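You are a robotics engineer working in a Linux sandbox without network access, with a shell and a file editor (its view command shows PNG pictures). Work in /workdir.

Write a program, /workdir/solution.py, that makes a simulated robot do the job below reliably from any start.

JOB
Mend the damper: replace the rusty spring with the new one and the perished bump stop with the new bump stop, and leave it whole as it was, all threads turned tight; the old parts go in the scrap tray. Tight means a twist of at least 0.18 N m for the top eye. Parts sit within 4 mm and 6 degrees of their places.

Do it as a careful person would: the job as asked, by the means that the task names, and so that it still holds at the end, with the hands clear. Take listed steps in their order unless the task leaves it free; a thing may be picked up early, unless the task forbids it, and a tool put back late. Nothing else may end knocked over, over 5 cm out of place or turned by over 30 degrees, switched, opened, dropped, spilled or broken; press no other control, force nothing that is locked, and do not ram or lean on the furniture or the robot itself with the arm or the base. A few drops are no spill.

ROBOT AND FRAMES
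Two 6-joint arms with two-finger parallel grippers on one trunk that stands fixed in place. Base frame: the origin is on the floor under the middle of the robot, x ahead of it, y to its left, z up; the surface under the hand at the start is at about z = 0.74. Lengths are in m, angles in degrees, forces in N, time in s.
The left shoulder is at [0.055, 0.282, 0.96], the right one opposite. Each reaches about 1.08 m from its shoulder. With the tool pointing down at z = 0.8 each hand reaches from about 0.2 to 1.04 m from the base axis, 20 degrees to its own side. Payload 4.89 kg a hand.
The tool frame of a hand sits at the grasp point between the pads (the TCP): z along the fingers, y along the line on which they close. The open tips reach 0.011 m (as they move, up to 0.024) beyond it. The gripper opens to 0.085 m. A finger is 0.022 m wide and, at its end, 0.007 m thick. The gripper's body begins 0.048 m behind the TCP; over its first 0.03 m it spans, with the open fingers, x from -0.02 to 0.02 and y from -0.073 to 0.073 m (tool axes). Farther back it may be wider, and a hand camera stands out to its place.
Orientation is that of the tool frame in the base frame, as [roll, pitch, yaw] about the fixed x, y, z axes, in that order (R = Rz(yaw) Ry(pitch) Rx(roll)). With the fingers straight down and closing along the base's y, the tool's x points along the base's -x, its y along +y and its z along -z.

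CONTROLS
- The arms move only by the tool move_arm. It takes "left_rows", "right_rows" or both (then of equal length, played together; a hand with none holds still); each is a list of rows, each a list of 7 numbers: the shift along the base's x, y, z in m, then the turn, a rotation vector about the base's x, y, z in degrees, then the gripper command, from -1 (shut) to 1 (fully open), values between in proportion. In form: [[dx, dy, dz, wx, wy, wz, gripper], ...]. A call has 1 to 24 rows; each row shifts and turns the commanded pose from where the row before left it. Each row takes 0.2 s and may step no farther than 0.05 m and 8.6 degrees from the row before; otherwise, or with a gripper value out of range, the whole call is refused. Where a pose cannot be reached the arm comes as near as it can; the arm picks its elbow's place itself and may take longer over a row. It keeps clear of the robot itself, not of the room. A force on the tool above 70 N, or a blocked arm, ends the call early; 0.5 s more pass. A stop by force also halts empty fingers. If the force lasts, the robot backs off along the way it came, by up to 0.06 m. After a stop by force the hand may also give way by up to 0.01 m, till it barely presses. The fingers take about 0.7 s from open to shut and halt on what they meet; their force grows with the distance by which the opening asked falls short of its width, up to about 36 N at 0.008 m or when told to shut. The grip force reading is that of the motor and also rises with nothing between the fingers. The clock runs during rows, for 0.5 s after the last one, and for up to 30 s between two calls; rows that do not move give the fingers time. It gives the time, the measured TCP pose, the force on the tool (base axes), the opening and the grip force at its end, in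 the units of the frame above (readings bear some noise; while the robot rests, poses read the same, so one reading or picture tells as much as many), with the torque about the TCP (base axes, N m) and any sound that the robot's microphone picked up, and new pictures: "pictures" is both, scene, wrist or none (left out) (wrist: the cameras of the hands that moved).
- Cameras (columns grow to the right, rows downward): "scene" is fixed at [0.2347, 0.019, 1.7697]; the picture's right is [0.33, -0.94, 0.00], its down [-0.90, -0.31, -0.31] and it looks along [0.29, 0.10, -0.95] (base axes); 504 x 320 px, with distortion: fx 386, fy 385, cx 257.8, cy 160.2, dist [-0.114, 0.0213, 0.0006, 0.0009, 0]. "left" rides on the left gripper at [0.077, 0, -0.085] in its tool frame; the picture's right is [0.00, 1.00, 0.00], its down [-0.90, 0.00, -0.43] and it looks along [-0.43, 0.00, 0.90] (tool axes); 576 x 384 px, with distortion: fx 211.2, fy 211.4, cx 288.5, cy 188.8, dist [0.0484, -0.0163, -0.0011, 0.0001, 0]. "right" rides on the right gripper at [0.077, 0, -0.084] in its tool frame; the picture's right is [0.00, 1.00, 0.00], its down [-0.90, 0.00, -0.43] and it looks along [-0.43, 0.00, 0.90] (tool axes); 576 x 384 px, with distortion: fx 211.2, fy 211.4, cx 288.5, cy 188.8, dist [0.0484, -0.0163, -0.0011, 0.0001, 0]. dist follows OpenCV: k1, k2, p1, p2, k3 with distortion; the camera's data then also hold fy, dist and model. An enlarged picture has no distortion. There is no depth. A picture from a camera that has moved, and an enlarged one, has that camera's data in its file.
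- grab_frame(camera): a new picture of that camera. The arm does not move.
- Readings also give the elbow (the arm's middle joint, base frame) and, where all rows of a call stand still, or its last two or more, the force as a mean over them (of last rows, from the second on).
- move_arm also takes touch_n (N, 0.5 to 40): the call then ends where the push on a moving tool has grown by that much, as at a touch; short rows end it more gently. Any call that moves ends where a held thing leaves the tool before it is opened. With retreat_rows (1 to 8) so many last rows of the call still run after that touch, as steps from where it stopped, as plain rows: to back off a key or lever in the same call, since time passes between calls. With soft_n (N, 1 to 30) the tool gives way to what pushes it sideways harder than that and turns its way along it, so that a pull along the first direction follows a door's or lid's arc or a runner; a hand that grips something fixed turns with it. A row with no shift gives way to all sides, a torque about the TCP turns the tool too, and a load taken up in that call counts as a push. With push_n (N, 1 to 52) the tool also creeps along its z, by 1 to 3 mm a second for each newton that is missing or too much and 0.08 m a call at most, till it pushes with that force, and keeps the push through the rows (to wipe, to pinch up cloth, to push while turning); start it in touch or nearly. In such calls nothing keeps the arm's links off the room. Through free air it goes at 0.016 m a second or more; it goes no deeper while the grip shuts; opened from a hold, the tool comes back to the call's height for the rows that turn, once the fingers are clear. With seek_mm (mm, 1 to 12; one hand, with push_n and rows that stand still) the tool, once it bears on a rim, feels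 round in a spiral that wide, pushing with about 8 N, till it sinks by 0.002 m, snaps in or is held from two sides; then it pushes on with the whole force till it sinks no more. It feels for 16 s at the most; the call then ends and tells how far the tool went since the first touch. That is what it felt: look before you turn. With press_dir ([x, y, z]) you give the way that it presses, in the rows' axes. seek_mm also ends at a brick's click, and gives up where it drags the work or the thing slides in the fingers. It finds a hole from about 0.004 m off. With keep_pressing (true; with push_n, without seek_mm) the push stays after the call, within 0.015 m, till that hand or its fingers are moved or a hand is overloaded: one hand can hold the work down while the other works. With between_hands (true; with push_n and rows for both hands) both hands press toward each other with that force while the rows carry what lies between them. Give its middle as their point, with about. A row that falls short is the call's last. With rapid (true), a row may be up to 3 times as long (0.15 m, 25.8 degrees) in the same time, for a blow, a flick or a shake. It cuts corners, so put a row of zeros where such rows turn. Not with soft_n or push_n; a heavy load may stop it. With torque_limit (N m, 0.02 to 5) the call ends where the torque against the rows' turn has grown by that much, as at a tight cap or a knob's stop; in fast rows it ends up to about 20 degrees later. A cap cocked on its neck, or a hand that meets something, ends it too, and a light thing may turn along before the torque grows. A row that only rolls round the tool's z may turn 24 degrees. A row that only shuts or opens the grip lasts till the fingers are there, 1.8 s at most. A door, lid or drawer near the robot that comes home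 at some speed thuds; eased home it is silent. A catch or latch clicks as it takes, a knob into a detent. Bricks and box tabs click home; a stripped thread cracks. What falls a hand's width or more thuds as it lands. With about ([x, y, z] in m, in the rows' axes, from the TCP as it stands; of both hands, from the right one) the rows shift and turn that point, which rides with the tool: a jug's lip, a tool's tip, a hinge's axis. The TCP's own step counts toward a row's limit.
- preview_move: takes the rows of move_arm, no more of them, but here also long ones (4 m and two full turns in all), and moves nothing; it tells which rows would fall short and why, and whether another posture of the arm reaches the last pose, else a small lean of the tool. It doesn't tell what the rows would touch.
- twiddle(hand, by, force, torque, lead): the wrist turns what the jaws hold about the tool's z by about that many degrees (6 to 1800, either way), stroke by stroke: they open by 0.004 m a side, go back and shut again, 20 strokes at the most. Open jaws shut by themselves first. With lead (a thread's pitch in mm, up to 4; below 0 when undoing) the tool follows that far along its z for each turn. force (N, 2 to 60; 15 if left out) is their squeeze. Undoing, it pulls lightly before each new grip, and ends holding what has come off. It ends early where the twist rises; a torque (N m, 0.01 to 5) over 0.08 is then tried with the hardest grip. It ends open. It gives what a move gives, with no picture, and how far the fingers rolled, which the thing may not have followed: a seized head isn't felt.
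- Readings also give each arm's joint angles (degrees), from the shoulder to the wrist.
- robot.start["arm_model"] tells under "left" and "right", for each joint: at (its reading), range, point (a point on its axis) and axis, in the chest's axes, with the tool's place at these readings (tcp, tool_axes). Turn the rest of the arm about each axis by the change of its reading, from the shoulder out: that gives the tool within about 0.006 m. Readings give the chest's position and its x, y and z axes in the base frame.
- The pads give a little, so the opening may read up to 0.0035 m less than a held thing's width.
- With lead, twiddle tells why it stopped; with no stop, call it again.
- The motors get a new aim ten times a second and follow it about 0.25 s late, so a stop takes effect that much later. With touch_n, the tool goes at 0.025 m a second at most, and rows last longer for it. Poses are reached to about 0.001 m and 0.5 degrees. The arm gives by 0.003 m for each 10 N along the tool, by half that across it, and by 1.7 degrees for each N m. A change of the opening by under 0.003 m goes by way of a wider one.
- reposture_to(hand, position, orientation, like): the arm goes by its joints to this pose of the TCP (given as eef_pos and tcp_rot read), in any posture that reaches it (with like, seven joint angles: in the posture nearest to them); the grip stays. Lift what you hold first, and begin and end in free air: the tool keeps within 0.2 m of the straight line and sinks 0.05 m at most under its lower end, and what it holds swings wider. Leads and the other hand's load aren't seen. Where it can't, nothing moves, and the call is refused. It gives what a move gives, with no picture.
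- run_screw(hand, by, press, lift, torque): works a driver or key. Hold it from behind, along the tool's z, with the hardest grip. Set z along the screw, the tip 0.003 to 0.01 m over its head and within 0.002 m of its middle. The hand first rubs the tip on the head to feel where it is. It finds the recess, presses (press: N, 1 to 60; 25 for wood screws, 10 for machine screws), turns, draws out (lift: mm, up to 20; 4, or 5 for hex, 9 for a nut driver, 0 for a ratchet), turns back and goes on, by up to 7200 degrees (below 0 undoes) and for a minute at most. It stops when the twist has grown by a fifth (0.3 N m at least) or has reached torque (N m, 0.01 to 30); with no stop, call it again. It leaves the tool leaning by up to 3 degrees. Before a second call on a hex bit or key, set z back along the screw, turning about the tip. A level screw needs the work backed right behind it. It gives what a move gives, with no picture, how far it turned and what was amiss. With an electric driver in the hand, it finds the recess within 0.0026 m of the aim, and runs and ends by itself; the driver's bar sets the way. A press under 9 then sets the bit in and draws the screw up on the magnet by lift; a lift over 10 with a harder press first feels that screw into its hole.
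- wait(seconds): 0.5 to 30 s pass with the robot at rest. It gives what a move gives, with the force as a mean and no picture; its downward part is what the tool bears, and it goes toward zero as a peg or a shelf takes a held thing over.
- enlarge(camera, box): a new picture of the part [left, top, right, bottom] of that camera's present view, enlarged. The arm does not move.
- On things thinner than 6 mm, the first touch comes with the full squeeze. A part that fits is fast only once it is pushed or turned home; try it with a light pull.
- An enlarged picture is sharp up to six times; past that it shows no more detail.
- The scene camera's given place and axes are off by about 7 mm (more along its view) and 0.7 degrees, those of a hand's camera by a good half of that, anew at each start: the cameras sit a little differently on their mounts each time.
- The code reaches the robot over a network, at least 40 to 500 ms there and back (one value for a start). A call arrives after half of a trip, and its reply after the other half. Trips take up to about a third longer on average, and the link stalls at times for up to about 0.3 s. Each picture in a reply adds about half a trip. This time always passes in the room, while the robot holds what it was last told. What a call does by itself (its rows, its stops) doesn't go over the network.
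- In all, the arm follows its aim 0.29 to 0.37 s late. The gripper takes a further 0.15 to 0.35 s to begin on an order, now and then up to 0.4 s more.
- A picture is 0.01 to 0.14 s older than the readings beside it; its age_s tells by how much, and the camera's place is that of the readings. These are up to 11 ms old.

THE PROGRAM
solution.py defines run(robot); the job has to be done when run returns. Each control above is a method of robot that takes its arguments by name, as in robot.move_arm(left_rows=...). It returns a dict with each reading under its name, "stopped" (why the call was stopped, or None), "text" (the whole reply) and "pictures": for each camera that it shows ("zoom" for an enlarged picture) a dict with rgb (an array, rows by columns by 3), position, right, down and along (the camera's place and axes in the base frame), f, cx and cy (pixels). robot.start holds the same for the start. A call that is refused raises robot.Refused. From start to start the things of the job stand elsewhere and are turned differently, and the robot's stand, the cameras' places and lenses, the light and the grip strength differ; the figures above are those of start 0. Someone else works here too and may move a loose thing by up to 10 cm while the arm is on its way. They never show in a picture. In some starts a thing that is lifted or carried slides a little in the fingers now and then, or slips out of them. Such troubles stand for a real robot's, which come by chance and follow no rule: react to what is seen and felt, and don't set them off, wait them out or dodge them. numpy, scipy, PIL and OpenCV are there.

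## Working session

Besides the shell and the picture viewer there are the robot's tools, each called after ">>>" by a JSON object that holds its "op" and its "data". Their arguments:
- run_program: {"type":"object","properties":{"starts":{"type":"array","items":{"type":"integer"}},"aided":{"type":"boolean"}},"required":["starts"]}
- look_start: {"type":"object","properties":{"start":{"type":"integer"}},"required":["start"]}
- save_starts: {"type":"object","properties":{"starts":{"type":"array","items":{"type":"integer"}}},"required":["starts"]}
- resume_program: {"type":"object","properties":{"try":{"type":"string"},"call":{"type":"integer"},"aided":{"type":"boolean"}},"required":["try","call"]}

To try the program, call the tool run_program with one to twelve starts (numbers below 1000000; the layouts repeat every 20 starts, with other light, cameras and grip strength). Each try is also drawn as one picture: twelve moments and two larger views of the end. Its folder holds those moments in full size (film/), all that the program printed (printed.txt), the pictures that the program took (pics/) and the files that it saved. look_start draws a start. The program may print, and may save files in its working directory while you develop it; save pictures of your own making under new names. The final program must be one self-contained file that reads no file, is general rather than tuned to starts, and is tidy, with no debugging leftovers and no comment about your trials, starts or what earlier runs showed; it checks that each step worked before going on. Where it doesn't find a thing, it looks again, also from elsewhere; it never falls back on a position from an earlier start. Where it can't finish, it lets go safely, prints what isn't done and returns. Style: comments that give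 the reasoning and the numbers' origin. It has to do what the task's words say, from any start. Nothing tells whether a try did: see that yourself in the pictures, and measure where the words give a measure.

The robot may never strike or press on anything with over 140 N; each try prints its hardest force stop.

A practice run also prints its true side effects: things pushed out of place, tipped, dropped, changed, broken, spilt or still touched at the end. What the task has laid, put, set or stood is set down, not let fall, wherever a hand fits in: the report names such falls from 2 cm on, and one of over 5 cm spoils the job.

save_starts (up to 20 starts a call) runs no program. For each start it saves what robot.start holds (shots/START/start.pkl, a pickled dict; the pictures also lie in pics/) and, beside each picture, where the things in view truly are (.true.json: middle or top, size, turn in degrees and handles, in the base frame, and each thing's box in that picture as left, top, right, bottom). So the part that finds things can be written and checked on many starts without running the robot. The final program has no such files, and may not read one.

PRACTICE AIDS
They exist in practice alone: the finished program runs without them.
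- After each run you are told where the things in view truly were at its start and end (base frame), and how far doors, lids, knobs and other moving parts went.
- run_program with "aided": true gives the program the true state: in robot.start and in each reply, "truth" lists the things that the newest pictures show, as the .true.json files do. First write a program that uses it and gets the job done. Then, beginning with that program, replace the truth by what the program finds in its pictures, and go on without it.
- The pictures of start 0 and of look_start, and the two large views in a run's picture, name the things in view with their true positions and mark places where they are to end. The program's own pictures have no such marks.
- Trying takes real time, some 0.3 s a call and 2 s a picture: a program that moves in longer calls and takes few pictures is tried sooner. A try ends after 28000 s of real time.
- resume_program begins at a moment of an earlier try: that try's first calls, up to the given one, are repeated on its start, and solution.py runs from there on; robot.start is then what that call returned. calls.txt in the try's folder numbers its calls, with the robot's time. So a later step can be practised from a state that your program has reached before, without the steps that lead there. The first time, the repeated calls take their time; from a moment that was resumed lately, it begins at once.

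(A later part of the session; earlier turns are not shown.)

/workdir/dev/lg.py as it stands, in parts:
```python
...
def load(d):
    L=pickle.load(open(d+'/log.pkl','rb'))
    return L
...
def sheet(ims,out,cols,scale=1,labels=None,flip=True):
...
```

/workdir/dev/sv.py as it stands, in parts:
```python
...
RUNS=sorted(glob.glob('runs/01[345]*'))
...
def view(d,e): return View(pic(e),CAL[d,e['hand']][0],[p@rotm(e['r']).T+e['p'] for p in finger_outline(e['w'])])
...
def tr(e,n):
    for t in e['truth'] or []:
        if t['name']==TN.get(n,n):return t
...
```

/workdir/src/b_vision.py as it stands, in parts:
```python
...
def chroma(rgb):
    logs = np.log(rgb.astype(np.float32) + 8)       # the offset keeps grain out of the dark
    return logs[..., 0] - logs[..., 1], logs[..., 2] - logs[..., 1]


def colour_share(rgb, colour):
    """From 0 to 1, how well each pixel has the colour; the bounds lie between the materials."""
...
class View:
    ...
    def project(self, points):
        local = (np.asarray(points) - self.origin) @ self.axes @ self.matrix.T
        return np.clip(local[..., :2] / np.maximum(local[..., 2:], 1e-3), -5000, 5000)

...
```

```bash
cd /workdir && cat dev/aided1.py
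```

```text
import numpy as np, cv2, pickle
from scipy.spatial.transform import Rotation as Rot
def rotm(rpy): return Rot.from_euler('xyz',rpy,degrees=True).as_matrix()
def down(yaw=0,tilt=0):
    return (Rot.from_euler('z',yaw,degrees=True)*Rot.from_euler('y',-tilt,degrees=True)).as_matrix()@np.diag([-1.,1,-1])
def unit(a): return np.array([np.cos(np.radians(a)),np.sin(np.radians(a))])
def gw(w): return min(1,w/0.085*2-1)
class Stop(Exception): pass
LOG=[]
class Hand:
    def __init__(s,robot,side):
        s.r=robot;s.h=side;s.last=robot.start;s.g=1.0;s.yaw=0.;s.tilt=0.;s.sync()
    def sync(s): s.p=np.array(s.rd('eef_pos'));s.R=rotm(s.rd('tcp_rot'))
    def rd(s,k): return s.last[s.h+'_'+k]
    def rows(s,rows,**kw):
        s.last=s.r.move_arm(**{s.h+'_rows':[[float(v) for v in r] for r in rows]},**kw)
        t=tail(s.last)
        if t and 'as was asked' not in t: print('  >>',s.last['t'],t)
        if s.last['stopped'] or 'push_n' in kw:
            s.sync()
            if s.last['stopped'] and ('left the tool' in s.last['stopped'] or 'passed its limit' in s.last['stopped']): raise Stop(s.last['stopped'])
        else:
            for r in rows: s.p=s.p+r[:3];s.R=Rot.from_rotvec(r[3:6],degrees=True).as_matrix()@s.R
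    def go(s,p=None,yaw=None,tilt=None,w=None,step=0.04,turn=8,**kw):
        if w is not None: s.g=gw(w)
        p=s.p if p is None else np.array(p,float);yaw=s.yaw if yaw is None else yaw;tilt=s.tilt if tilt is None else tilt
        d=p-s.p;n=int(max(1,np.ceil(np.linalg.norm(d)/step),np.ceil(np.hypot(yaw-s.yaw,tilt-s.tilt)/turn)))
        rows=[];R=s.R
        e=Rot.from_matrix(down(s.yaw,s.tilt)@R.T).as_rotvec(degrees=True)
        if np.linalg.norm(e)>0.55:
            m=int(np.ceil(np.linalg.norm(e)/8));rows=[[0,0,0,*(e/m),s.g]]*m;R=down(s.yaw,s.tilt)
        for k in range(1,n+1):
            Rk=down(s.yaw+(yaw-s.yaw)*k/n,s.tilt+(tilt-s.tilt)*k/n)
            rows.append([*(d/n),*Rot.from_matrix(Rk@R.T).as_rotvec(degrees=True),s.g]);R=Rk
        s.yaw,s.tilt=yaw,tilt
        while rows:
            s.rows(rows[:24],**kw);rows=rows[24:]
            if s.last['stopped']:return True
    def settle(s,p,n=3):
        for i in range(n):
            e=np.array(p)-s.rd('eef_pos')
            if np.abs(e).max()<0.0005:break
            s.rows([[*(0.7*e),0,0,0,s.g]])
    def grip(s,w): s.g=gw(w);s.rows([[0]*6+[s.g]])
    def z(s,z,**kw): return s.go([*s.p[:2],z],**kw)
    def show(s,tag=''): print(tag,'t',s.last['t'],'p',s.rd('eef_pos'),'r',s.rd('tcp_rot'),'F',s.rd('force'),'T',s.rd('torque'),'w',s.rd('grip_width'),'gf',s.rd('grasp_force'))
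    def look(s,tag,box=None,other=None):
        r=s.r.enlarge(camera=s.h,box=box) if box else s.r.grab_frame(camera=s.h)
        pic=dict(r['pictures']['zoom' if box else s.h]);pic['rgb']=cv2.imencode('.png',pic['rgb'])[1]
        LOG.append(dict(tag=tag,hand=s.h,pic=pic,truth=r.get('truth'),p=s.rd('eef_pos'),r=s.rd('tcp_rot'),w=s.rd('grip_width'),other=other and (other.rd('eef_pos'),other.rd('tcp_rot'))))
        for t in r.get('truth') or []:
            if t['name'] in KNOWN and 'centre' in t and t['name']!=HELD[0] and np.linalg.norm(np.subtract(t['centre'],KNOWN[t['name']]['centre']))>0.004: print('  MOVED',tag,t['name'],KNOWN[t['name']]['centre'],t['centre'],t['yaw'],t['tilt'])
            if 'centre' in t and t['name'] not in('head nut','rubber bush','hollow dowel','wheel bearing'):KNOWN[t['name']]=t
        return r
KNOWN={};HELD=[None]
def tail(rep):
    return ' | '.join(l for l in rep['text'].split('\n') if not l.startswith(('left_','right_','chest','t:','right joints','left joints')))
def inhand(a,name,tag):
    a.look('held '+name+' '+tag);t=KNOWN[name]
    print('  inhand',name,tag,a.last['t'],(1000*rotm(a.rd('tcp_rot')).T@(np.array(t['centre'])-a.rd('eef_pos'))).round(1),'tilt',t['tilt'],'w',a.rd('grip_width'),'z',a.rd('eef_pos')[2])
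def job(robot):
    rng=np.random.default_rng(0)
    a=Hand(robot,'right');l=Hand(robot,'left')
    for t in robot.start['truth']:
        if 'centre' in t and t['name'] not in('head nut','rubber bush','hollow dowel','wheel bearing'):KNOWN[t['name']]=t
    D=np.array(KNOWN['top eye']['centre'][:2])
    LH=[0.42,0.36,1.15];RH=[0.42,-0.36,1.15]
    def xy(n): return np.array(KNOWN[n]['centre'][:2])
    def calib(h,sg):
        for dx,dy,z,yaw,tilt in((-.04,0,1.13,0,0),(-.06,.08,1.05,-10,20),(-.04,.05,1.06,-65,0),(-.05,0,1.05,0,-18),(-.04,-.06,1.06,65,0),(-.06,-.1,1.05,10,20)):
            h.go([D[0]+dx,D[1]+dy*sg,z],yaw*sg,tilt);h.look('cal')
    a.go(RH);calib(l,-1);l.go(LH,0,0);calib(a,1)
    for yaw in(0,90):
        a.go([*(D+0.077*unit(yaw)),1.02],yaw,0);a.look('eye top');a.look('eye top zoom',[216,40,360,136])
    a.go([*D,1.02],-90);a.look('eye');a.go(w=0.045);a.z(0.975)
    z=0.967
    for i in range(12):
        a.go([*D,z],-90,turn=22.5);a.settle([*D,z]);a.grip(0)
        if i==0:
            for k in range(6): a.go(yaw=a.yaw+4);print('  loosen',a.rd('torque')[2])
        a.go(a.p+[0,0,0.000625],90,turn=22.5);z+=0.000625
        if i>=6:
            z0=a.rd('eef_pos')[2];a.z(a.p[2]+0.003);print('  pull',i,round(a.rd('eef_pos')[2]-z0,4),a.rd('force'))
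            if a.rd('eef_pos')[2]-z0>0.0018:break
            a.z(a.p[2]-0.003)
        a.grip(0.045);a.go(yaw=-90,turn=22.5)
    used=[]
    def spot():
        best=None
        for x in np.arange(-0.2,0.08,0.01):
            for y in np.arange(-0.24,0.0,0.01):
                q=D+[x,y];T=KNOWN['scrap tray']
                c=min([np.linalg.norm(q-o)-r for o,r in[(D,0.05),(xy('new spring'),0.03),(xy('new bump stop'),0.0)]+[(u,0.0) for u in used]])
                sc=min(c,0.09)-0.1*np.linalg.norm(q-D)
                if q[0]>0.38 and (best is None or sc>best[0]):best=(sc,q)
        used.append(best[1]);return best[1]
    def park(name,below,w,clear):
        HELD[0]=name;inhand(a,name,'gripped');a.z(clear,step=0.01);inhand(a,name,'lifted');q=spot()
        a.go([*q,clear],0);a.z(0.74+below+0.015);inhand(a,name,'low');a.z(0.74+below-0.005,touch_n=2,step=0.003);a.show('parked')
        a.grip(w+0.02);a.z(1.0);a.look('parked '+name);HELD[0]=None;print('  at',KNOWN[name]['centre'],KNOWN[name]['tilt'])
    park('top eye',0.036,0.018,1.0)
    def take(h,z,w):
        h.go([*D,1.0],w=w+0.02);h.look('stack');h.z(z+0.012);h.z(z,step=0.006);h.settle([*D,z]);h.grip(0)
    take(a,0.92,0.044);park('blue shroud',0.066,0.044,1.025)
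    take(a,0.9443,0.036);park('spring guide',0.0325,0.036,0.99)
    a.go([D[0]-0.1,D[1]-0.28,1.1])
    l.go([*(xy('scrap tray')+[0.03,0]),1.05],0,0);l.look('tray')
    R=down(-70,45);P=np.array([*D,0.895])-0.005*R[:,2]
    l.go(P-0.07*R[:,2]+[0,0,0.06],-70,45,w=0.06);l.go(P-0.07*R[:,2]);l.look('stack');l.go(P,step=0.02);l.settle(P);l.grip(0);HELD[0]='rusty spring';inhand(l,HELD[0],'gripped')
    l.z(1.055,step=0.01);inhand(l,HELD[0],'lifted')
    def tray():
        T=KNOWN['scrap tray'];return np.array(T['centre'][:2]),T['yaw']+90
    Tc,ang=tray();Q=np.array([*(Tc-0.055*unit(ang)),0.762])-0.005*down(ang-180,-45)[:,2]
    l.go([*Q[:2],1.05]);l.go([*Q[:2],1.0],-120,0);l.go([*Q[:2],0.9],max(ang,-8)-180,-45);inhand(l,HELD[0],'turned')
    Tc,ang=tray();Q=np.array([*(Tc-0.055*unit(ang)),0.762])-0.005*down(ang-180,-45)[:,2]
    l.go([*Q[:2],0.85],max(ang,-8)-180);l.z(Q[2]+0.015);inhand(l,HELD[0],'low');l.z(Q[2]-0.006,touch_n=2,step=0.003);l.show('laid');l.grip(0.046);l.z(0.95);l.look('laid');HELD[0]=None
    l.go([*l.p[:2],1.02],-40,0);take(l,0.903,0.022);HELD[0]='perished bump stop';inhand(l,HELD[0],'gripped');l.z(0.985,step=0.006);inhand(l,HELD[0],'lifted')
    Tc,ang=tray();l.go([*(Tc+0.07*unit(ang)),0.985],ang);l.z(0.79);inhand(l,HELD[0],'low');l.z(0.762,touch_n=2,step=0.003);l.grip(0.04);l.z(1.0);l.look('scrapped');HELD[0]=None
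    l.go([D[0],D[1]+0.17,1.02],-90,45,w=0.085);l.go([D[0],D[1]+0.14,0.97]);l.look('side empty',[200,170,380,290])
    def pick(name,z,w,top):
        for k in range(4):
            q=xy(name);yaw=0
            obs=[(D,0.94)]+([(xy('new spring'),0.858)] if name=='new bump stop' else [])
            for o,h in obs:
                if np.linalg.norm(o-q)<0.125:
                    yaw=np.degrees(np.arctan2(*(o-q)[::-1]))
            yaw=float(np.clip(yaw,-140,170))
            if name=='top eye': yaw=(KNOWN[name]['yaw']+90)%180-90
            a.go([*q,1.0],yaw,0,w=w+0.03);a.look('high '+name)
            if np.linalg.norm(xy(name)-q)>0.004:continue
            a.z(top+0.06);a.look('near '+name);a.look('near zoom '+name,[180,100,396,244])
            if np.linalg.norm(xy(name)-q)>0.004:a.z(1.0);continue
            a.z(z,step=0.01);a.look('at '+name)
            if np.linalg.norm(xy(name)-q)>0.004:a.z(1.0);continue
            break
        a.settle([*q,z]);a.grip(0);HELD[0]=name;inhand(a,name,'gripped');a.z(z+0.04,step=0.02);inhand(a,name,'lifted')
    def put(name,z0,z1,w,yaw=0):
        a.z(z0+0.02);a.go([*a.p[:2],z0+0.02],yaw);a.go([*D,z0+0.02]);a.z(z0);inhand(a,name,'over');l.look('side '+name,[200,170,380,290],a)
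        off=np.array(KNOWN[name]['centre'][:2])-a.rd('eef_pos')[:2];err=0.002*unit(rng.uniform(0,360))
        a.settle([*(D-off+err),z0])
        if a.z(z1-0.003,touch_n=3,step=0.005) and a.rd('eef_pos')[2]>z1+0.002:
            a.show('rim');a.rows([[0]*6+[-1]]*3,push_n=8,seek_mm=5);a.show('seek');a.z(z1-0.003,touch_n=3,step=0.005)
        a.show('put');inhand(a,name,'put')
        if name!='top eye':a.grip(w+0.016);a.z(1.0);a.look('stack '+name);l.look('side done '+name,[200,190,380,310]);HELD[0]=None;print('  at',KNOWN[name]['centre'],KNOWN[name]['tilt'])
    pick('new bump stop',0.768,0.022,0.76);put('new bump stop',0.975,0.903,0.022)
    pick('new spring',0.85,0.036,0.858);put('new spring',1.057,0.912,0.036)
    pick('spring guide',0.7723,0.036,0.757);put('spring guide',0.979,0.9443,0.036)
    pick('blue shroud',0.806,0.044,0.818);put('blue shroud',1.013,0.92,0.044)
    pick('top eye',0.776,0.018,0.782);put('top eye',0.983,0.9722,0.018,125)
    z=0.972
    for i in range(9):
        a.rows([[0,0,0,0,0,-15,-1]]*12,push_n=4,torque_limit=0.1);a.show('turn');a.yaw=(a.rd('tcp_rot')[2]+360)%360-180;z-=0.000625
        if a.last['stopped']:break
        a.grip(0.045);a.go(yaw=a.yaw+180,turn=22.5);a.go([*D,z],125);a.settle([*D,z]);a.grip(0)
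    for i in range(25):
        a.go(yaw=a.yaw-3);print('  tight',round(a.yaw,1),a.rd('torque')[2])
        if a.rd('torque')[2]>0.4:break
    a.grip(0.045);a.z(1.05);a.look('end');l.look('side end',[200,190,380,310])
def run(robot):
    import sys;sys.stdout=open('out.txt','w',buffering=1)
    try: job(robot)
    except Stop as e:
        print('STOP',e,HELD)
        for h in('left','right'):
            hh=Hand(robot,h);hh.last=robot.wait(seconds=2);hh.show(h);hh.look('after stop')
        robot.grab_frame(camera='scene');print(KNOWN[HELD[0]] if HELD[0] else None)
    finally: pickle.dump(LOG,open('log.pkl','wb'))
```

```bash
cd /workdir; cat dev/sv.py; cat dev/lg.py
```

```text
## context 2
plan: right hand does everything; generic silhouette fit; rusty spring gripped at tilt -65, laid at +25; lying parts: pick +30, set down -60.
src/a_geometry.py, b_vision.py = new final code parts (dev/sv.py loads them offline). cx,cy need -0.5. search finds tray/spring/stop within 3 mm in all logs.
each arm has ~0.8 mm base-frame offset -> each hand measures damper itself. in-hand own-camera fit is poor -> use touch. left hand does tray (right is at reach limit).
"""offline access to the vision code"""
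import sys,glob,pickle,time;sys.path.insert(0,'dev')
from lg import load,img,sheet
exec(''.join(open(f).read() for f in sorted(glob.glob('src/[a-e]_*.py'))))
RUNS=sorted(glob.glob('runs/01[345]*'))
def pic(e): p=dict(e['pic']);p['rgb']=img(e);return p
def rotm(r): return Rotation.from_euler('xyz',r,degrees=True).as_matrix()
try: CAL=pickle.load(open('dev/cal2.pkl','rb'))
except Exception: CAL={}
def view(d,e): return View(pic(e),CAL[d,e['hand']][0],[p@rotm(e['r']).T+e['p'] for p in finger_outline(e['w'])])
TN={'top eye':'top eye','shroud':'blue shroud','spring guide':'spring guide','rusty spring':'rusty spring','old bump stop':'perished bump stop','new spring':'new spring','new bump stop':'new bump stop','scrap tray':'scrap tray'}
def tr(e,n):
    for t in e['truth'] or []:
        if t['name']==TN.get(n,n):return t
def draw(v,pieces,im=None,c=(255,0,255)):
    if im is None: im=(255*(np.clip(v.rgb,0,255)/255)**.7).astype(np.uint8)
    cs,_=cv2.findContours(v.outline(pieces).astype(np.uint8),cv2.RETR_LIST,1);cv2.drawContours(im,cs,-1,c,1);return im
import pickle,cv2,numpy as np,glob
def load(d):
    L=pickle.load(open(d+'/log.pkl','rb'))
    return L
def img(e): return cv2.imdecode(e['pic']['rgb'],1)
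def sheet(ims,out,cols,scale=1,labels=None,flip=True):
    ims=[cv2.resize(np.ascontiguousarray(i[::-1,::-1] if flip else i),None,fx=scale,fy=scale,interpolation=cv2.INTER_AREA if scale<1 else cv2.INTER_CUBIC) for i in ims]
    h=max(i.shape[0] for i in ims);w=max(i.shape[1] for i in ims)
    W=np.zeros((h*((len(ims)+cols-1)//cols),w*cols,3),np.uint8)
    for k,i in enumerate(ims):
        if i.ndim==2:i=np.dstack([i]*3)
        if labels: cv2.putText(i,labels[k],(2,12),0,0.4,(255,255,0),1)
        W[k//cols*h:k//cols*h+i.shape[0],k%cols*w:k%cols*w+i.shape[1]]=i
    cv2.imwrite(out,W[...,::-1])
```

View /workdir/start0/pics/000_scene.png

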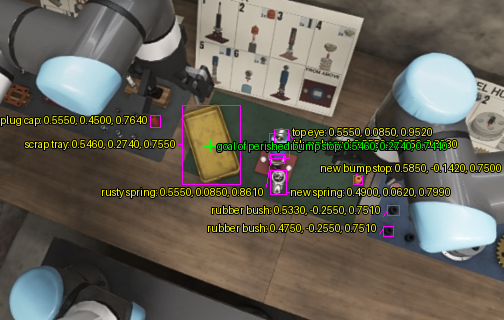

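```bash
cd /workdir && cat dev/t7.py dev/t4.py dev/t5.py; ls runs; ls runs/015*/ | head -40; python - <<'E'
import pickle
s=pickle.load(open('shots/0/start.pkl','rb'))
print(s.keys())
print(s.get('truth'))
E
cat shots/0/pics/*scene*.true.json | head -80
```

```text
from sv import *
np.set_printoptions(precision=1,suppress=True,linewidth=200)
class H: mirror=1
ims=[]
for d in RUNS:
    L=load(d);E=[e for e in L if e['tag']=='cal'];V=[view(d,e) for e in E if e['hand']=='right'];t0=time.time()
    B=Bench();eye,sh,gd,rs,os_,ns,nb=B.parts;D=tr(E[0],'shroud')['centre'][:2]
    for t in(eye,sh,gd,rs,os_,B.damper):t.pose=t.resting(D,.74+t.seat,90)
    B.fit_card(CAL[d,'right'][1]);o=[B.search(t,V) for t in(B.tray,ns,nb)]
    B.map_clutter(V);im=np.full((300,300,3),255,np.uint8)
    def dot(p,c,r=1): cv2.circle(im,(int(150-(p[1]-D[1])*330),int(150-(p[0]-D[0])*330)),r,c,-1)
    for p in B.open_cells:dot(p,(220,240,220))
    for t in(eye,sh,gd):
        sp=B.free_spots(t,H)[0];t.pose=t.resting(sp,.74);o.append((sp-D)*1e3)
    for p in B.obstacles(None,B.damper.pose):dot(p,(0,0,255),0)
    for p in B.clutter:dot(p,(255,0,0),0)
    ims.append(im);print(d[9:],*o,nb.pose[4],round(time.time()-t0,1))
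sheet(ims,'pics/t7.png',6,1,flip=False)
from sv import *
np.set_printoptions(precision=1,suppress=True,linewidth=200)
for d in RUNS:
    L=load(d);E=[e for e in L if e['tag']=='cal'];V=[view(d,e) for e in E if e['hand']=='right'];t0=time.time()
    eye,sh,gd,rs,os_,ns,nb=P=make_parts();tray,dam=make_fixtures()
    p,q=Evidence(sh,V).search(.854,lambda p:True,[(0,0)]);D=p[:2];o=[d[9:],'D',(D-tr(E[0],'shroud')['centre'][:2])*1e3,round(q,2)]
    for t in(eye,sh,gd,rs,os_,dam):t.pose=t.resting(D,.74+t.seat,90)
    X=CAL[d,'right'][1]-[*D,.74];X=X[(X[:,0]>.08)&(abs(X[:,1])<.25)&(X[:,2]>.02)&(X[:,2]<.3)]
    A=np.c_[np.ones(len(X)),X[:,1:]];c=np.array([np.median(X[:,0]-.6*X[:,2]),0,.6])
    for s in(.02,.003):c=least_squares(lambda c:A@c-X[:,0],c,loss='cauchy',f_scale=s).x
    T=[t for e in E for t in e['truth'] if t['name']=='damper leaflet'][0]
    o+=['card',len(X),(abs(A@c-X[:,0])<.004).sum(),(c*[1e3,57,57]),round(T['centre'][0]-D[0],3),T['yaw']+90]
    def hid(v):
        r,cl=np.indices(v.seen.shape);g=v.on_level(cl,r,.74)-[*D,0]
        return v.outline([p for t in(eye,sh,rs,dam) for p in t.placed()])|(g[...,0]>c[0]+c[1]*g[...,1])
    ok=lambda p:apart(p,D)<.45
    for t in(tray,ns,nb):
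        p,q=Evidence(t,V,hid).search(.74,ok,((0,0),)+t.rests);T=[tr(e,t.name) for e in E if tr(e,t.name)][0]
        o+=[t.name[-6:],(p[:2]-T['centre'][:2])*1e3,round(q,2),round(wrap(p[3]-T['yaw']-90,180),1) if t is tray else p[4]]
    print(*o,round(time.time()-t0,1))
from sv import *
import collections
np.set_printoptions(precision=1,suppress=True,linewidth=200)
S=collections.defaultdict(list);ims=[];lab=[]
for d in RUNS:
    L=load(d);P=make_parts()
    for k,e in enumerate(L):
        for part in P:
            for kind in('gripped','lifted','low','over'):
                if e['tag']!='held '+TN[part.name]+' '+kind or part.name=='rusty spring':continue
                t=tr(e,part.name)
                if not t or t['tilt']>50 or apart(t['centre'],e['p'])>.02:continue
                R=rotm(e['r']);yaw=np.degrees(np.arctan2(-R[1,0],-R[0,0]))
                v=view(d,e);p0=np.r_[t['centre'],yaw,0,0]
                st=np.zeros((4,6));st[0,:3]=R[:,0]*.003;st[1,:3]=R[:,2]*.003;st[2,4]=8;st[3,:3]=R[:,1]*.001
                ev=Evidence(part,[v]);p=ev.fit(p0,st);err=R.T@(p-p0)[:3]*1e3
                p1=ev.fit(p0,st[[1,3]]);err1=R.T@(p1-p0)[:3]*1e3
                S[part.name,kind].append([err[0],err[2],p[4],err1[2],100*ev.quality(p)])
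                if t['tilt']>2:print(d,e['tag'],t['tilt'],err,p[4])
                if [part.name,kind]==sys.argv[1:3]:
                    im=draw(v,part.placed(p));w=np.s_[150:290,238:338]
                    ims+=[im[w],(255*ev.share[0][w]).astype(np.uint8)];lab+=[d.split('start')[1],'']
for k,v in sorted(S.items(),key=str):
    v=np.array(v);print(k,len(v),'mean',v.mean(0),'sd',v.std(0),'max',np.abs(v).max(0)[:4],'minq',v[:,4].min().round(2))
if ims:sheet(ims,'pics/t2.png',12,1.5,labels=lab)
002_start2
003_start2
004_start2
005_start2
006_start2
007_start2
008_start2
009_start2
010_start2
011_start2
012_start2
013_start1
013_start2
013_start4
013_start5
014_start0
014_start10
014_start11
014_start3
014_start6
014_start7
014_start8
014_start9
015_start12
015_start13
015_start14
015_start15
015_start16
015_start17
015_start18
015_start19
015_start27
015_start29
015_start30
016_start2
runs/015_start12/:
calls.txt
film
film.png
log.pkl
out.txt
pics
printed.txt
solution.py

runs/015_start13/:
calls.txt
film
film.png
log.pkl
out.txt
pics
printed.txt
solution.py

runs/015_start14/:
calls.txt
film
film.png
log.pkl
out.txt
pics
printed.txt
solution.py

runs/015_start15/:
calls.txt
film
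film.png
log.pkl
out.txt
pics
printed.txt
solution.py

dict_keys(['stopped', 'text', 't', 'left_eef_pos', 'left_tcp_rot', 'left_force', 'left_torque', 'left_grip_width', 'left_grasp_force', 'left_joint angles', 'left_elbow', 'right_eef_pos', 'right_tcp_rot', 'right_force', 'right_torque', 'right_grip_width', 'right_grasp_force', 'right_joint angles', 'right_elbow', 'chest position', 'chest axes', 'pictures', 'arm_model'])
None
{"time_s": 0.0, "things": [{"name": "new bump stop", "centre": [0.585, -0.142, 0.75], "size": [0.022, 0.022, 0.02], "yaw": -4.0, "tilt": 0, "foot_top_z": [0.74, 0.76], "box": [353, 175, 362, 184]}, {"name": "new spring", "centre": [0.49, 0.062, 0.799], "size": [0.036, 0.034, 0.118], "yaw": 68.0, "tilt": 0, "foot_top_z": [0.74, 0.858], "box": [270, 170, 286, 194]}, {"name": "blue shroud", "centre": [0.555, 0.085, 0.893], "size": [0.044, 0.044, 0.078], "yaw": -90.0, "tilt": 0, "foot_top_z": [0.854, 0.931], "box": [269, 133, 289, 158]}, {"name": "top eye", "centre": [0.555, 0.085, 0.952], "size": [0.027, 0.023, 0.042], "yaw": -90.0, "tilt": 0, "foot_top_z": [0.931, 0.973], "box": [274, 129, 288, 143]}, {"name": "rusty spring", "centre": [0.555, 0.085, 0.861], "size": [0.036, 0.034, 0.118], "yaw": -90.0, "tilt": 0, "foot_top_z": [0.802, 0.92], "box": [270, 154, 284, 163]}, {"name": "scrap", "top": [0.546, 0.274, 0.744], "size": [0.104, 0.204], "yaw": -52.0}, {"name": "scrap tray", "centre": [0.546, 0.274, 0.755], "size": [0.11, 0.21, 0.03], "yaw": -52.0, "tilt": 0, "foot_top_z": [0.74, 0.77], "box": [182, 105, 240, 184]}, {"name": "rubber bush", "centre": [0.475, -0.255, 0.751], "size": [0.022, 0.022, 0.022], "yaw": -90.0, "tilt": 0, "foot_top_z": [0.74, 0.762], "box": [383, 226, 393, 236]}, {"name": "rubber bush", "centre": [0.533, -0.255, 0.751], "size":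 [0.022, 0.022, 0.022], "yaw": -90.0, "tilt": 0, "foot_top_z": [0.74, 0.762], "box": [387, 205, 399, 215]}, {"name": "plug cap", "centre": [0.555, 0.45, 0.764], "size": [0.02, 0.02, 0.049], "yaw": -90.0, "tilt": 0, "foot_top_z": [0.74, 0.789], "box": [150, 115, 160, 127]}]}
```

View /workdir/runs/015_start13/film.png

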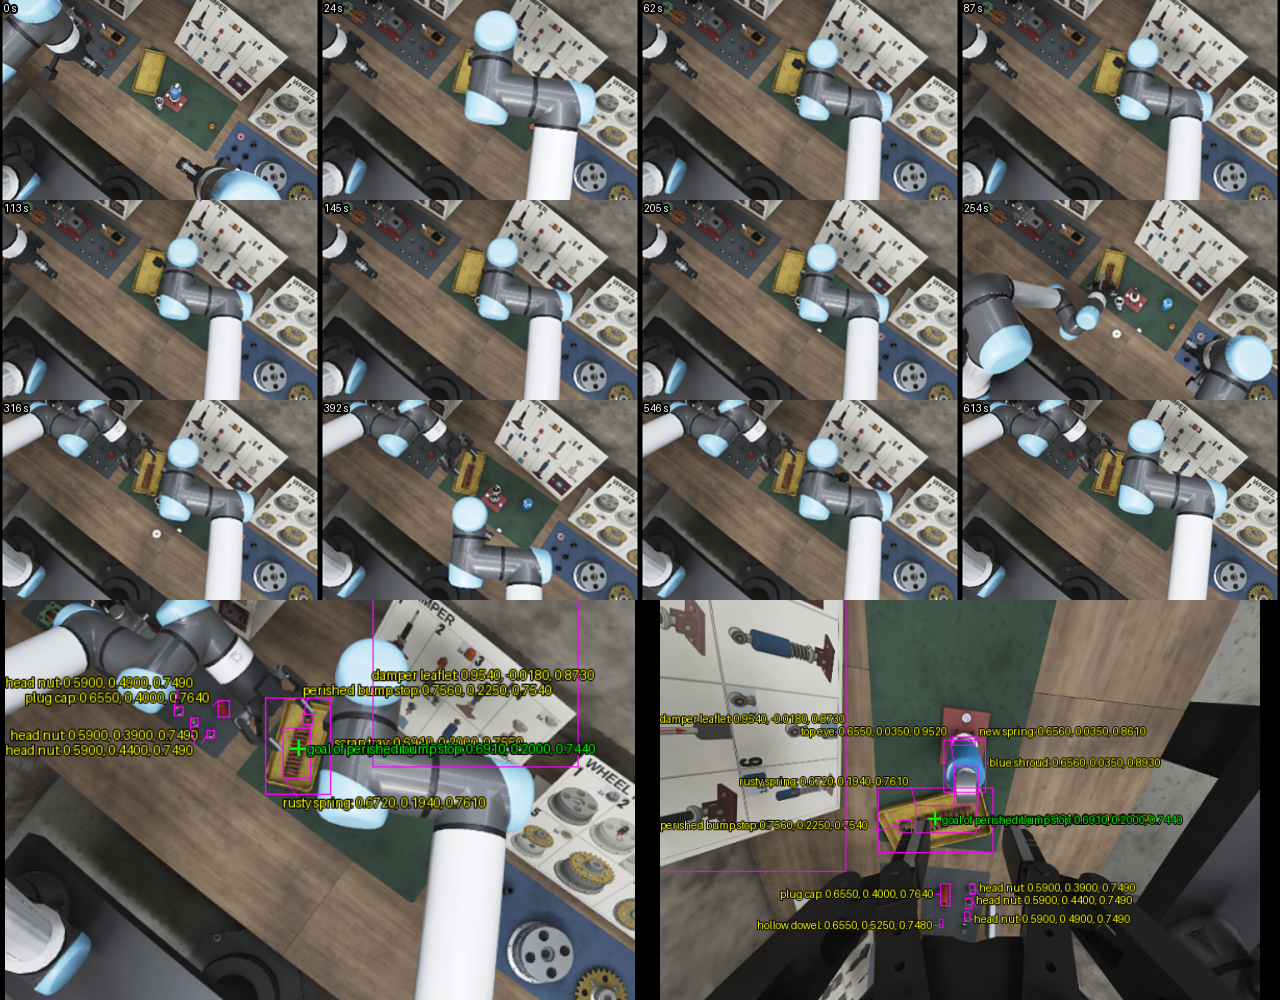

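```bash
cd /workdir && cut -c1-220 runs/015_start13/out.txt | head -120
```

```text
  loosen -0.32
  loosen -0.25
  loosen -0.24
  loosen -0.17
  loosen -0.14
  loosen -0.06
  pull 6 0.0 [3.2, -2.0, -6.4]
  pull 7 0.0031 [0.5, 0.2, 0.3]
  inhand top eye gripped 161.2 [-0.6 -0.4 14.4] tilt 0 w 0.0179 z 0.9754
  inhand top eye lifted 163.0 [-0.2 -0.4 14. ] tilt 0 w 0.0179 z 1.002
  inhand top eye low 168.9 [ 0.2  0.  14.8] tilt 0 w 0.0179 z 0.7918
parked t 171.8 p [0.5551, -0.0648, 0.7754] r [-179.9, 0.0, -179.8] F [-0.3, -1.1, 0.5] T [-0.03, 0.02, 0.01] w 0.0179 gf 33.5
  at [0.555, -0.065, 0.761] 0
  inhand blue shroud gripped 183.1 [ 0.5  0.3 27.1] tilt 0 w 0.0443 z 0.9201
  inhand blue shroud lifted 186.6 [-0.2 -0.1 27. ] tilt 0 w 0.0443 z 1.024
  inhand blue shroud low 190.8 [ 0.2 -0.4 27.2] tilt 0 w 0.0443 z 0.8212
parked t 193.4 p [0.7153, -0.0947, 0.806] r [-180.0, 0.1, 179.7] F [0.0, 0.8, 0.6] T [0.05, 0.0, -0.03] w 0.0443 gf 33.0
  at [0.715, -0.095, 0.779] 0
  inhand spring guide gripped 205.0 [ 0.1 -0.2 23. ] tilt 0 w 0.0359 z 0.944
  inhand spring guide lifted 207.2 [ 0.4  0.3 23.1] tilt 0 w 0.0359 z 0.9891
  inhand spring guide low 211.6 [ 0.1  0.  23.3] tilt 0 w 0.0359 z 0.7873
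parked t 214.2 p [0.4857, 0.0048, 0.772] r [180.0, 0.1, -179.8] F [-0.3, -0.9, 0.1] T [0.01, 0.0, 0.01] w 0.0359 gf 33.5
  at [0.486, 0.005, 0.748] 0
  inhand rusty spring gripped 236.5 [23.8  0.3 29.2] tilt 0 w 0.0358 z 0.8985
  inhand rusty spring lifted 240.9 [23.5  0.1 29. ] tilt 0 w 0.0358 z 1.0561
  inhand rusty spring turned 248.3 [23.7 -0.4 29.3] tilt 90 w 0.0358 z 0.9018
  inhand rusty spring low 251.3 [23.3 -0.3 29.2] tilt 90 w 0.0358 z 0.7821
laid t 253.9 p [0.6375, 0.1795, 0.7681] r [179.8, -45.2, 23.1] F [-0.3, 0.3, -0.2] T [-0.04, 0.03, -0.03] w 0.0358 gf 33.5
  inhand perished bump stop gripped 269.9 [-0.5  0.1 17.7] tilt 0 w 0.0223 z 0.9027
  inhand perished bump stop lifted 273.9 [-0.9 -0.2 17.3] tilt 0 w 0.0223 z 0.9853
  inhand perished bump stop low 279.5 [-0.5 -0.5 17.8] tilt 0 w 0.0223 z 0.7918
  inhand new bump stop gripped 304.8 [ 0.2  0.1 18.3] tilt 0 w 0.0205 z 0.7683
  inhand new bump stop lifted 306.6 [-0.8  0.1 17.9] tilt 0 w 0.0205 z 0.8099
  inhand new bump stop over 313.2 [ 0.  -0.2 18. ] tilt 0 w 0.0205 z 0.977
rim t 318.9 p [0.6545, 0.0342, 0.9628] r [179.9, -0.2, 179.7] F [-0.1, 0.7, 0.3] T [0.03, -0.03, -0.01] w 0.0205 gf 33.1
  >> 326.1 the right tool went since the first touch: [0.0004, 0.0006, -0.06] | stopped in row 3 (right hand): it sank and bears again, or is held from two sides; the commanded pose is now the measured one
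seek t 326.1 p [0.6544, 0.0345, 0.9027] r [180.0, -0.2, 179.7] F [-0.1, -0.1, 1.7] T [0.01, 0.02, 0.0] w 0.0205 gf 33.6
put t 327.3 p [0.6543, 0.0345, 0.9027] r [180.0, -0.2, 179.7] F [0.3, -0.8, 1.3] T [-0.01, -0.01, -0.02] w 0.0205 gf 33.7
  inhand new bump stop put 327.3 [-0.8  0.5 17.7] tilt 0 w 0.0205 z 0.9027
  at [0.655, 0.035, 0.885] 0
  inhand new spring gripped 340.6 [ 0.4  0.  51.3] tilt 0 w 0.0355 z 0.8503
  inhand new spring lifted 342.2 [ 0.8  0.  50.8] tilt 0 w 0.0355 z 0.8908
  inhand new spring over 348.6 [ 0.   0.3 51.3] tilt 0 w 0.0355 z 1.0563
rim t 357.6 p [0.6548, 0.0374, 0.963] r [-179.5, 0.0, 179.9] F [-0.6, -0.2, -1.1] T [-0.11, 0.0, -0.04] w 0.0355 gf 33.5
  >> 372.0 the right tool went since the first touch: [-0.0021, -0.001, -0.0004] | stopped in row 3 (right hand): it sank and bears again, or is held from two sides; the commanded pose is now the measured one
seek t 372.0 p [0.6524, 0.0353, 0.9119] r [179.7, -0.1, 179.5] F [-1.3, -0.4, -1.8] T [-0.08, 0.15, 0.02] w 0.0346 gf 29.3
put t 373.4 p [0.6533, 0.0354, 0.912] r [180.0, 0.2, -180.0] F [-0.4, -0.1, 0.2] T [0.01, 0.04, 0.0] w 0.0346 gf 29.4
  inhand new spring put 373.4 [-2.5 -0.4 51. ] tilt 1 w 0.0346 z 0.912
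  at [0.656, 0.035, 0.861] 0
  inhand spring guide gripped 387.0 [ 0.2 -0.  23.7] tilt 0 w 0.0362 z 0.7727
  inhand spring guide lifted 388.8 [ 0.4 -0.2 23.9] tilt 0 w 0.0362 z 0.8119
  inhand spring guide over 395.1 [ 1.1  0.3 24.4] tilt 0 w 0.0362 z 0.9794
rim t 400.8 p [0.6564, 0.0357, 0.9678] r [180.0, 0.1, -180.0] F [-1.0, -0.6, -0.2] T [-0.01, 0.06, 0.03] w 0.0362 gf 33.9
  >> 420.0 the right tool went since the first touch: [0.0, 0.0007, -0.0002]
seek t 420.0 p [0.656, 0.0361, 0.9447] r [-179.3, 0.2, 179.8] F [-6.3, -10.8, 9.1] T [-0.11, 0.09, -0.03] w 0.0362 gf 33.6
put t 421.5 p [0.6561, 0.0359, 0.9447] r [-179.5, 0.0, 179.8] F [-0.3, -1.1, 0.4] T [-0.01, 0.01, 0.03] w 0.0362 gf 34.0
  inhand spring guide put 421.5 [ 1.1  0.3 23.7] tilt 0 w 0.0362 z 0.9447
  at [0.655, 0.036, 0.921] 0
  inhand blue shroud gripped 437.2 [-0.1 -0.1 26.8] tilt 0 w 0.0447 z 0.8058
  inhand blue shroud lifted 438.8 [-0.6  0.  26.9] tilt 0 w 0.0447 z 0.8459
  inhand blue shroud over 445.0 [ 0.2 -0.4 27.2] tilt 0 w 0.0447 z 1.0122
rim t 451.0 p [0.6582, 0.0356, 0.9937] r [179.9, 0.0, 179.8] F [0.5, 0.2, -0.5] T [0.01, 0.03, 0.01] w 0.0447 gf 33.6
  >> 460.7 the right tool went since the first touch: [-0.0016, -0.0005, -0.008] | stopped in row 3 (right hand): it sank and bears again, or is held from two sides; the commanded pose is now the measured one
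seek t 460.7 p [0.6558, 0.0354, 0.9201] r [179.8, 0.2, 179.7] F [-0.5, 0.3, 1.5] T [-0.03, -0.01, 0.0] w 0.0447 gf 34.0
put t 461.9 p [0.6558, 0.0354, 0.9201] r [179.8, 0.2, 179.7] F [0.6, 0.2, 0.9] T [0.0, 0.0, 0.0] w 0.0447 gf 33.2
  inhand blue shroud put 461.9 [-0.1 -0.5 27.1] tilt 0 w 0.0447 z 0.9201
  at [0.656, 0.035, 0.893] 0
  inhand top eye gripped 475.2 [-0.1 -0.1 14.9] tilt 0 w 0.0183 z 0.7759
  inhand top eye lifted 477.0 [-0.8  0.5 14.5] tilt 0 w 0.0183 z 0.8165
  inhand top eye over 486.1 [-0.4  0.  14.7] tilt 0 w 0.0183 z 0.9837
put t 491.7 p [0.6554, 0.0342, 0.9723] r [179.9, 0.2, -55.1] F [0.1, 2.1, 0.1] T [-0.02, 0.03, 0.0] w 0.0183 gf 34.1
  inhand top eye put 491.7 [-0.8 -0.2 15.3] tilt 0 w 0.0183 z 0.9723
turn t 495.3 p [0.6543, 0.0356, 0.9716] r [179.8, -0.1, 125.4] F [-1.3, 8.2, 3.7] T [0.11, 0.05, 0.0] w 0.0183 gf 34.1
turn t 508.2 p [0.6549, 0.0352, 0.9703] r [-180.0, 0.4, 124.4] F [-1.2, 0.1, 3.6] T [-0.01, 0.06, 0.02] w 0.018 gf 33.8
turn t 521.8 p [0.6547, 0.0348, 0.9708] r [-179.9, -0.3, 125.2] F [0.0, 0.1, 4.0] T [-0.03, 0.01, -0.01] w 0.018 gf 33.6
turn t 536.0 p [0.6549, 0.0354, 0.9695] r [-179.9, 0.3, 125.2] F [-1.4, 2.2, 3.6] T [-0.03, 0.04, 0.05] w 0.0181 gf 34.0
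turn t 549.8 p [0.6547, 0.0355, 0.9684] r [179.8, -0.1, 125.0] F [-2.1, 0.5, 4.2] T [-0.06, 0.04, 0.05] w 0.0184 gf 34.0
turn t 561.4 p [0.6554, 0.0346, 0.968] r [-179.9, 0.0, 124.8] F [1.3, -2.8, 2.6] T [-0.01, 0.0, 0.03] w 0.0181 gf 33.6
turn t 575.5 p [0.6546, 0.0353, 0.9672] r [-179.9, 0.1, 125.1] F [-0.5, 0.4, 3.4] T [-0.01, 0.03, 0.01] w 0.0179 gf 33.7
turn t 589.9 p [0.6551, 0.035, 0.9673] r [179.9, 0.0, 125.1] F [0.2, -1.6, 3.0] T [-0.02, 0.03, 0.11] w 0.0182 gf 33.9
  >> 600.0 stopped in row 2 (right hand): the torque grew by the amount asked; the commanded pose is now the measured one
turn t 600.0 p [0.6552, 0.0347, 0.9669] r [-180.0, 0.0, -60.1] F [0.2, -0.6, -0.4] T [-0.02, -0.01, -0.15] w 0.018 gf 33.7
  tight 116.9 0.18
  tight 113.9 0.2
  tight 110.9 0.22
  tight 107.9 0.28
  tight 104.9 0.4
  tight 101.9 0.3
  tight 98.9 0.38
  tight 95.9 0.58
```

```bash
cd /workdir && cat dev/t2.py dev/t3.py dev/t6.py; cat > dev/t8.py <<'E'
from sv import *
ims=[];lab=[]
for d in RUNS[::2]:
    L=load(d)
    E=[e for e in L if e['tag']=='scrapped']
    if not E: continue
    e=E[0];v=view(d,e);t=tr(e,'scrap tray')
    if not t: continue
    c=v.project(np.array(t['centre'])).astype(int);w=np.s_[max(c[1]-75,0):c[1]+85,max(c[0]-55,0):c[0]+55]
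    im=(255*(np.clip(v.rgb,0,255)/255)**.7).astype(np.uint8)
    ims+=[im[w],(255*colour_share(v.rgb,'rust')[w]).astype(np.uint8),(255*colour_share(v.rgb,'brown')[w]).astype(np.uint8)];lab+=[d.split('start')[1],'','']
    s=tr(e,'old bump stop')
    if s:
        p=v.project(np.array(s['centre'])).round().astype(int);px=v.rgb[p[1]-3:p[1]+4,p[0]-3:p[0]+4].reshape(-1,3);print(d,np.median(px,0).round(),np.round(np.median(chroma(px),1),2))
sheet(ims,'pics/t8.png',9,1.4,labels=lab,flip=False)
E
python dev/t8.py
```

```text
from sv import *
import collections
S=collections.defaultdict(list);ims=[];lab=[]
for d in RUNS:
    L=load(d);P=make_parts()
    for e in L:
        for part in P:
            for kind in('near zoom ','near ','at ','high '):
                if e['tag']!=kind+TN[part.name]:continue
                t=tr(e,part.name)
                if not t or t['tilt']>1:continue
                v=view(d,e);p0=part.resting(t['centre'],.74,t['yaw'])
                if apart(p0,e['p'])>.004:continue
                ev=Evidence(part,[v]);p=ev.settle(p0+[.003,-.002,0,8,0,0]);err=rotm(e['r']).T@(p-p0)[:3]*1e3
                S[part.name,kind].append([*err[:2],wrap(p[3]-p0[3],180),ev.quality(p)])
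                if kind=='near zoom ' and part.name in sys.argv[1:]:
                    im=draw(v,part.placed(p));c=v.project(p[:3]).astype(int);w=np.s_[max(c[1]-90,0):c[1]+90,c[0]-70:c[0]+70]
                    ims+=[im[w],(255*ev.share[0][w]).astype(np.uint8)];lab+=[d.split('start')[1],'']
    E=[e for e in L if e['tag']=='eye top zoom'];t=tr(L[0],'shroud');eye,sh=P[:2]
    p0=np.r_[t['centre'][:2],.89275,0,0,0];eye.pose=np.r_[t['centre'][:2],.9525,90,0,0]
    for k,e in enumerate(E):
        ev=Evidence(sh,[view(d,e)],lambda v:v.outline(eye.placed()));p=ev.settle(p0+[.002,.002,0,0,0,0]);S['damper',k].append([*(p-p0)[:2]*1e3,0,ev.quality(p)])
        ev=Evidence(eye,[view(d,e)]);p=ev.settle(eye.pose+[.002,.002,0,10,0,0]);S['eye top',k].append([*(p-eye.pose)[:2]*1e3,p[3]-90,ev.quality(p)])
np.set_printoptions(precision=2,suppress=True)
for k,v in sorted(S.items(),key=str):
    v=np.array(v);print(k,len(v),'mean',v.mean(0),'sd',v.std(0)[:3],'max',np.abs(v).max(0)[:3],'minq',v[:,3].min().round(2))
if ims:sheet(ims,'pics/t2.png',12,1,labels=lab)
from sv import *
np.set_printoptions(precision=2,suppress=True,linewidth=200)
M=[]
for d in RUNS:
    L=load(d);E=[e for e in L if e['tag']=='cal' and e['hand']=='right']
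    CAL[d,'right']=m,_=calibrate([pic(e) for e in E])
    CAL[d,'left']=calibrate([pic(e) for e in L if e['tag']=='cal' and e['hand']=='left'])
    E2=[e for e in L if e['hand']=='right' and e['tag'] in('eye top','eye','stack','parked top eye','parked blue shroud','parked spring guide')]
    m2,_=calibrate([pic(e) for e in E+E2])
    t=tr(L[0],'shroud');eye,sh=make_parts()[:2];eye.pose=np.r_[t['centre'][:2],.9525,90,0,0];o=[]
    for mm in(m,m2):
        for e in L:
            if e['tag'] in('eye top zoom',):
                v=View(pic(e),mm);p=Evidence(eye,[v]).settle(eye.pose+[.002,.002,0,10,0,0]);o+=list((rotm(e['r']).T@(p-eye.pose)[:3]*1e3)[:2])
    M.append(np.r_[np.degrees(m[:3]),m[3:6]*1e3,o]);print(d[9:],np.degrees(m2-m)[:3],(m2-m)[3:6]*1e3,np.array(o))
M=np.array(M);print(M.mean(0),M.std(0),sep='\n')
pickle.dump(CAL,open('dev/cal2.pkl','wb'))
from sv import *
O=pickle.load(open('runs/016_start2/o.pkl','rb'));ims=[]
def boxes(w):
    tip=fingertip(w);h=w/2
    return [((-.011,.011),(-h-.008,h+.008),(-.015,tip)),((-.013,.013),(-h-.017,h+.017),(-.03,tip-.018)),((-.02,.02),(-h-.032,h+.032),(-.05,tip-.036)),
      ((-.02,.02),(-.062-.13*w,.062+.13*w),(-.095,-.045)),((-.042,.042),(-.042,.042),(-.19,-.078)),((.03,.1),(-.03,.03),(-.13,-.07))]
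for p,pos,r,w in O:
    v=View(p,np.r_[np.zeros(6),np.ones(3)]);im=(255*(v.rgb/255)**.5).astype(np.uint8)
    for b in boxes(w): draw(v,[np.array(list(itertools.product(*b)))@rotm(r).T+pos],im)
    ims.append(im[:,140:436])
sheet(ims,'pics/t6.png',3,2)
runs/013_start1 [70. 59. 42.] [ 0.17 -0.28]
runs/013_start4 [75. 61. 45.] [ 0.18 -0.27]
runs/014_start0 [76. 63. 47.] [ 0.18 -0.26]
runs/014_start11 [73. 60. 43.] [ 0.19 -0.28]
runs/014_start6 [85. 70. 54.] [ 0.18 -0.26]
runs/014_start8 [80. 67. 49.] [ 0.17 -0.28]
runs/015_start12 [70. 59. 45.] [ 0.17 -0.26]
runs/015_start14 [80. 66. 49.] [ 0.19 -0.26]
runs/015_start16 [72. 59. 44.] [ 0.19 -0.27]
runs/015_start27 [79. 66. 49.] [ 0.17 -0.28]
runs/015_start30 [80. 67. 49.] [ 0.18 -0.27]
```

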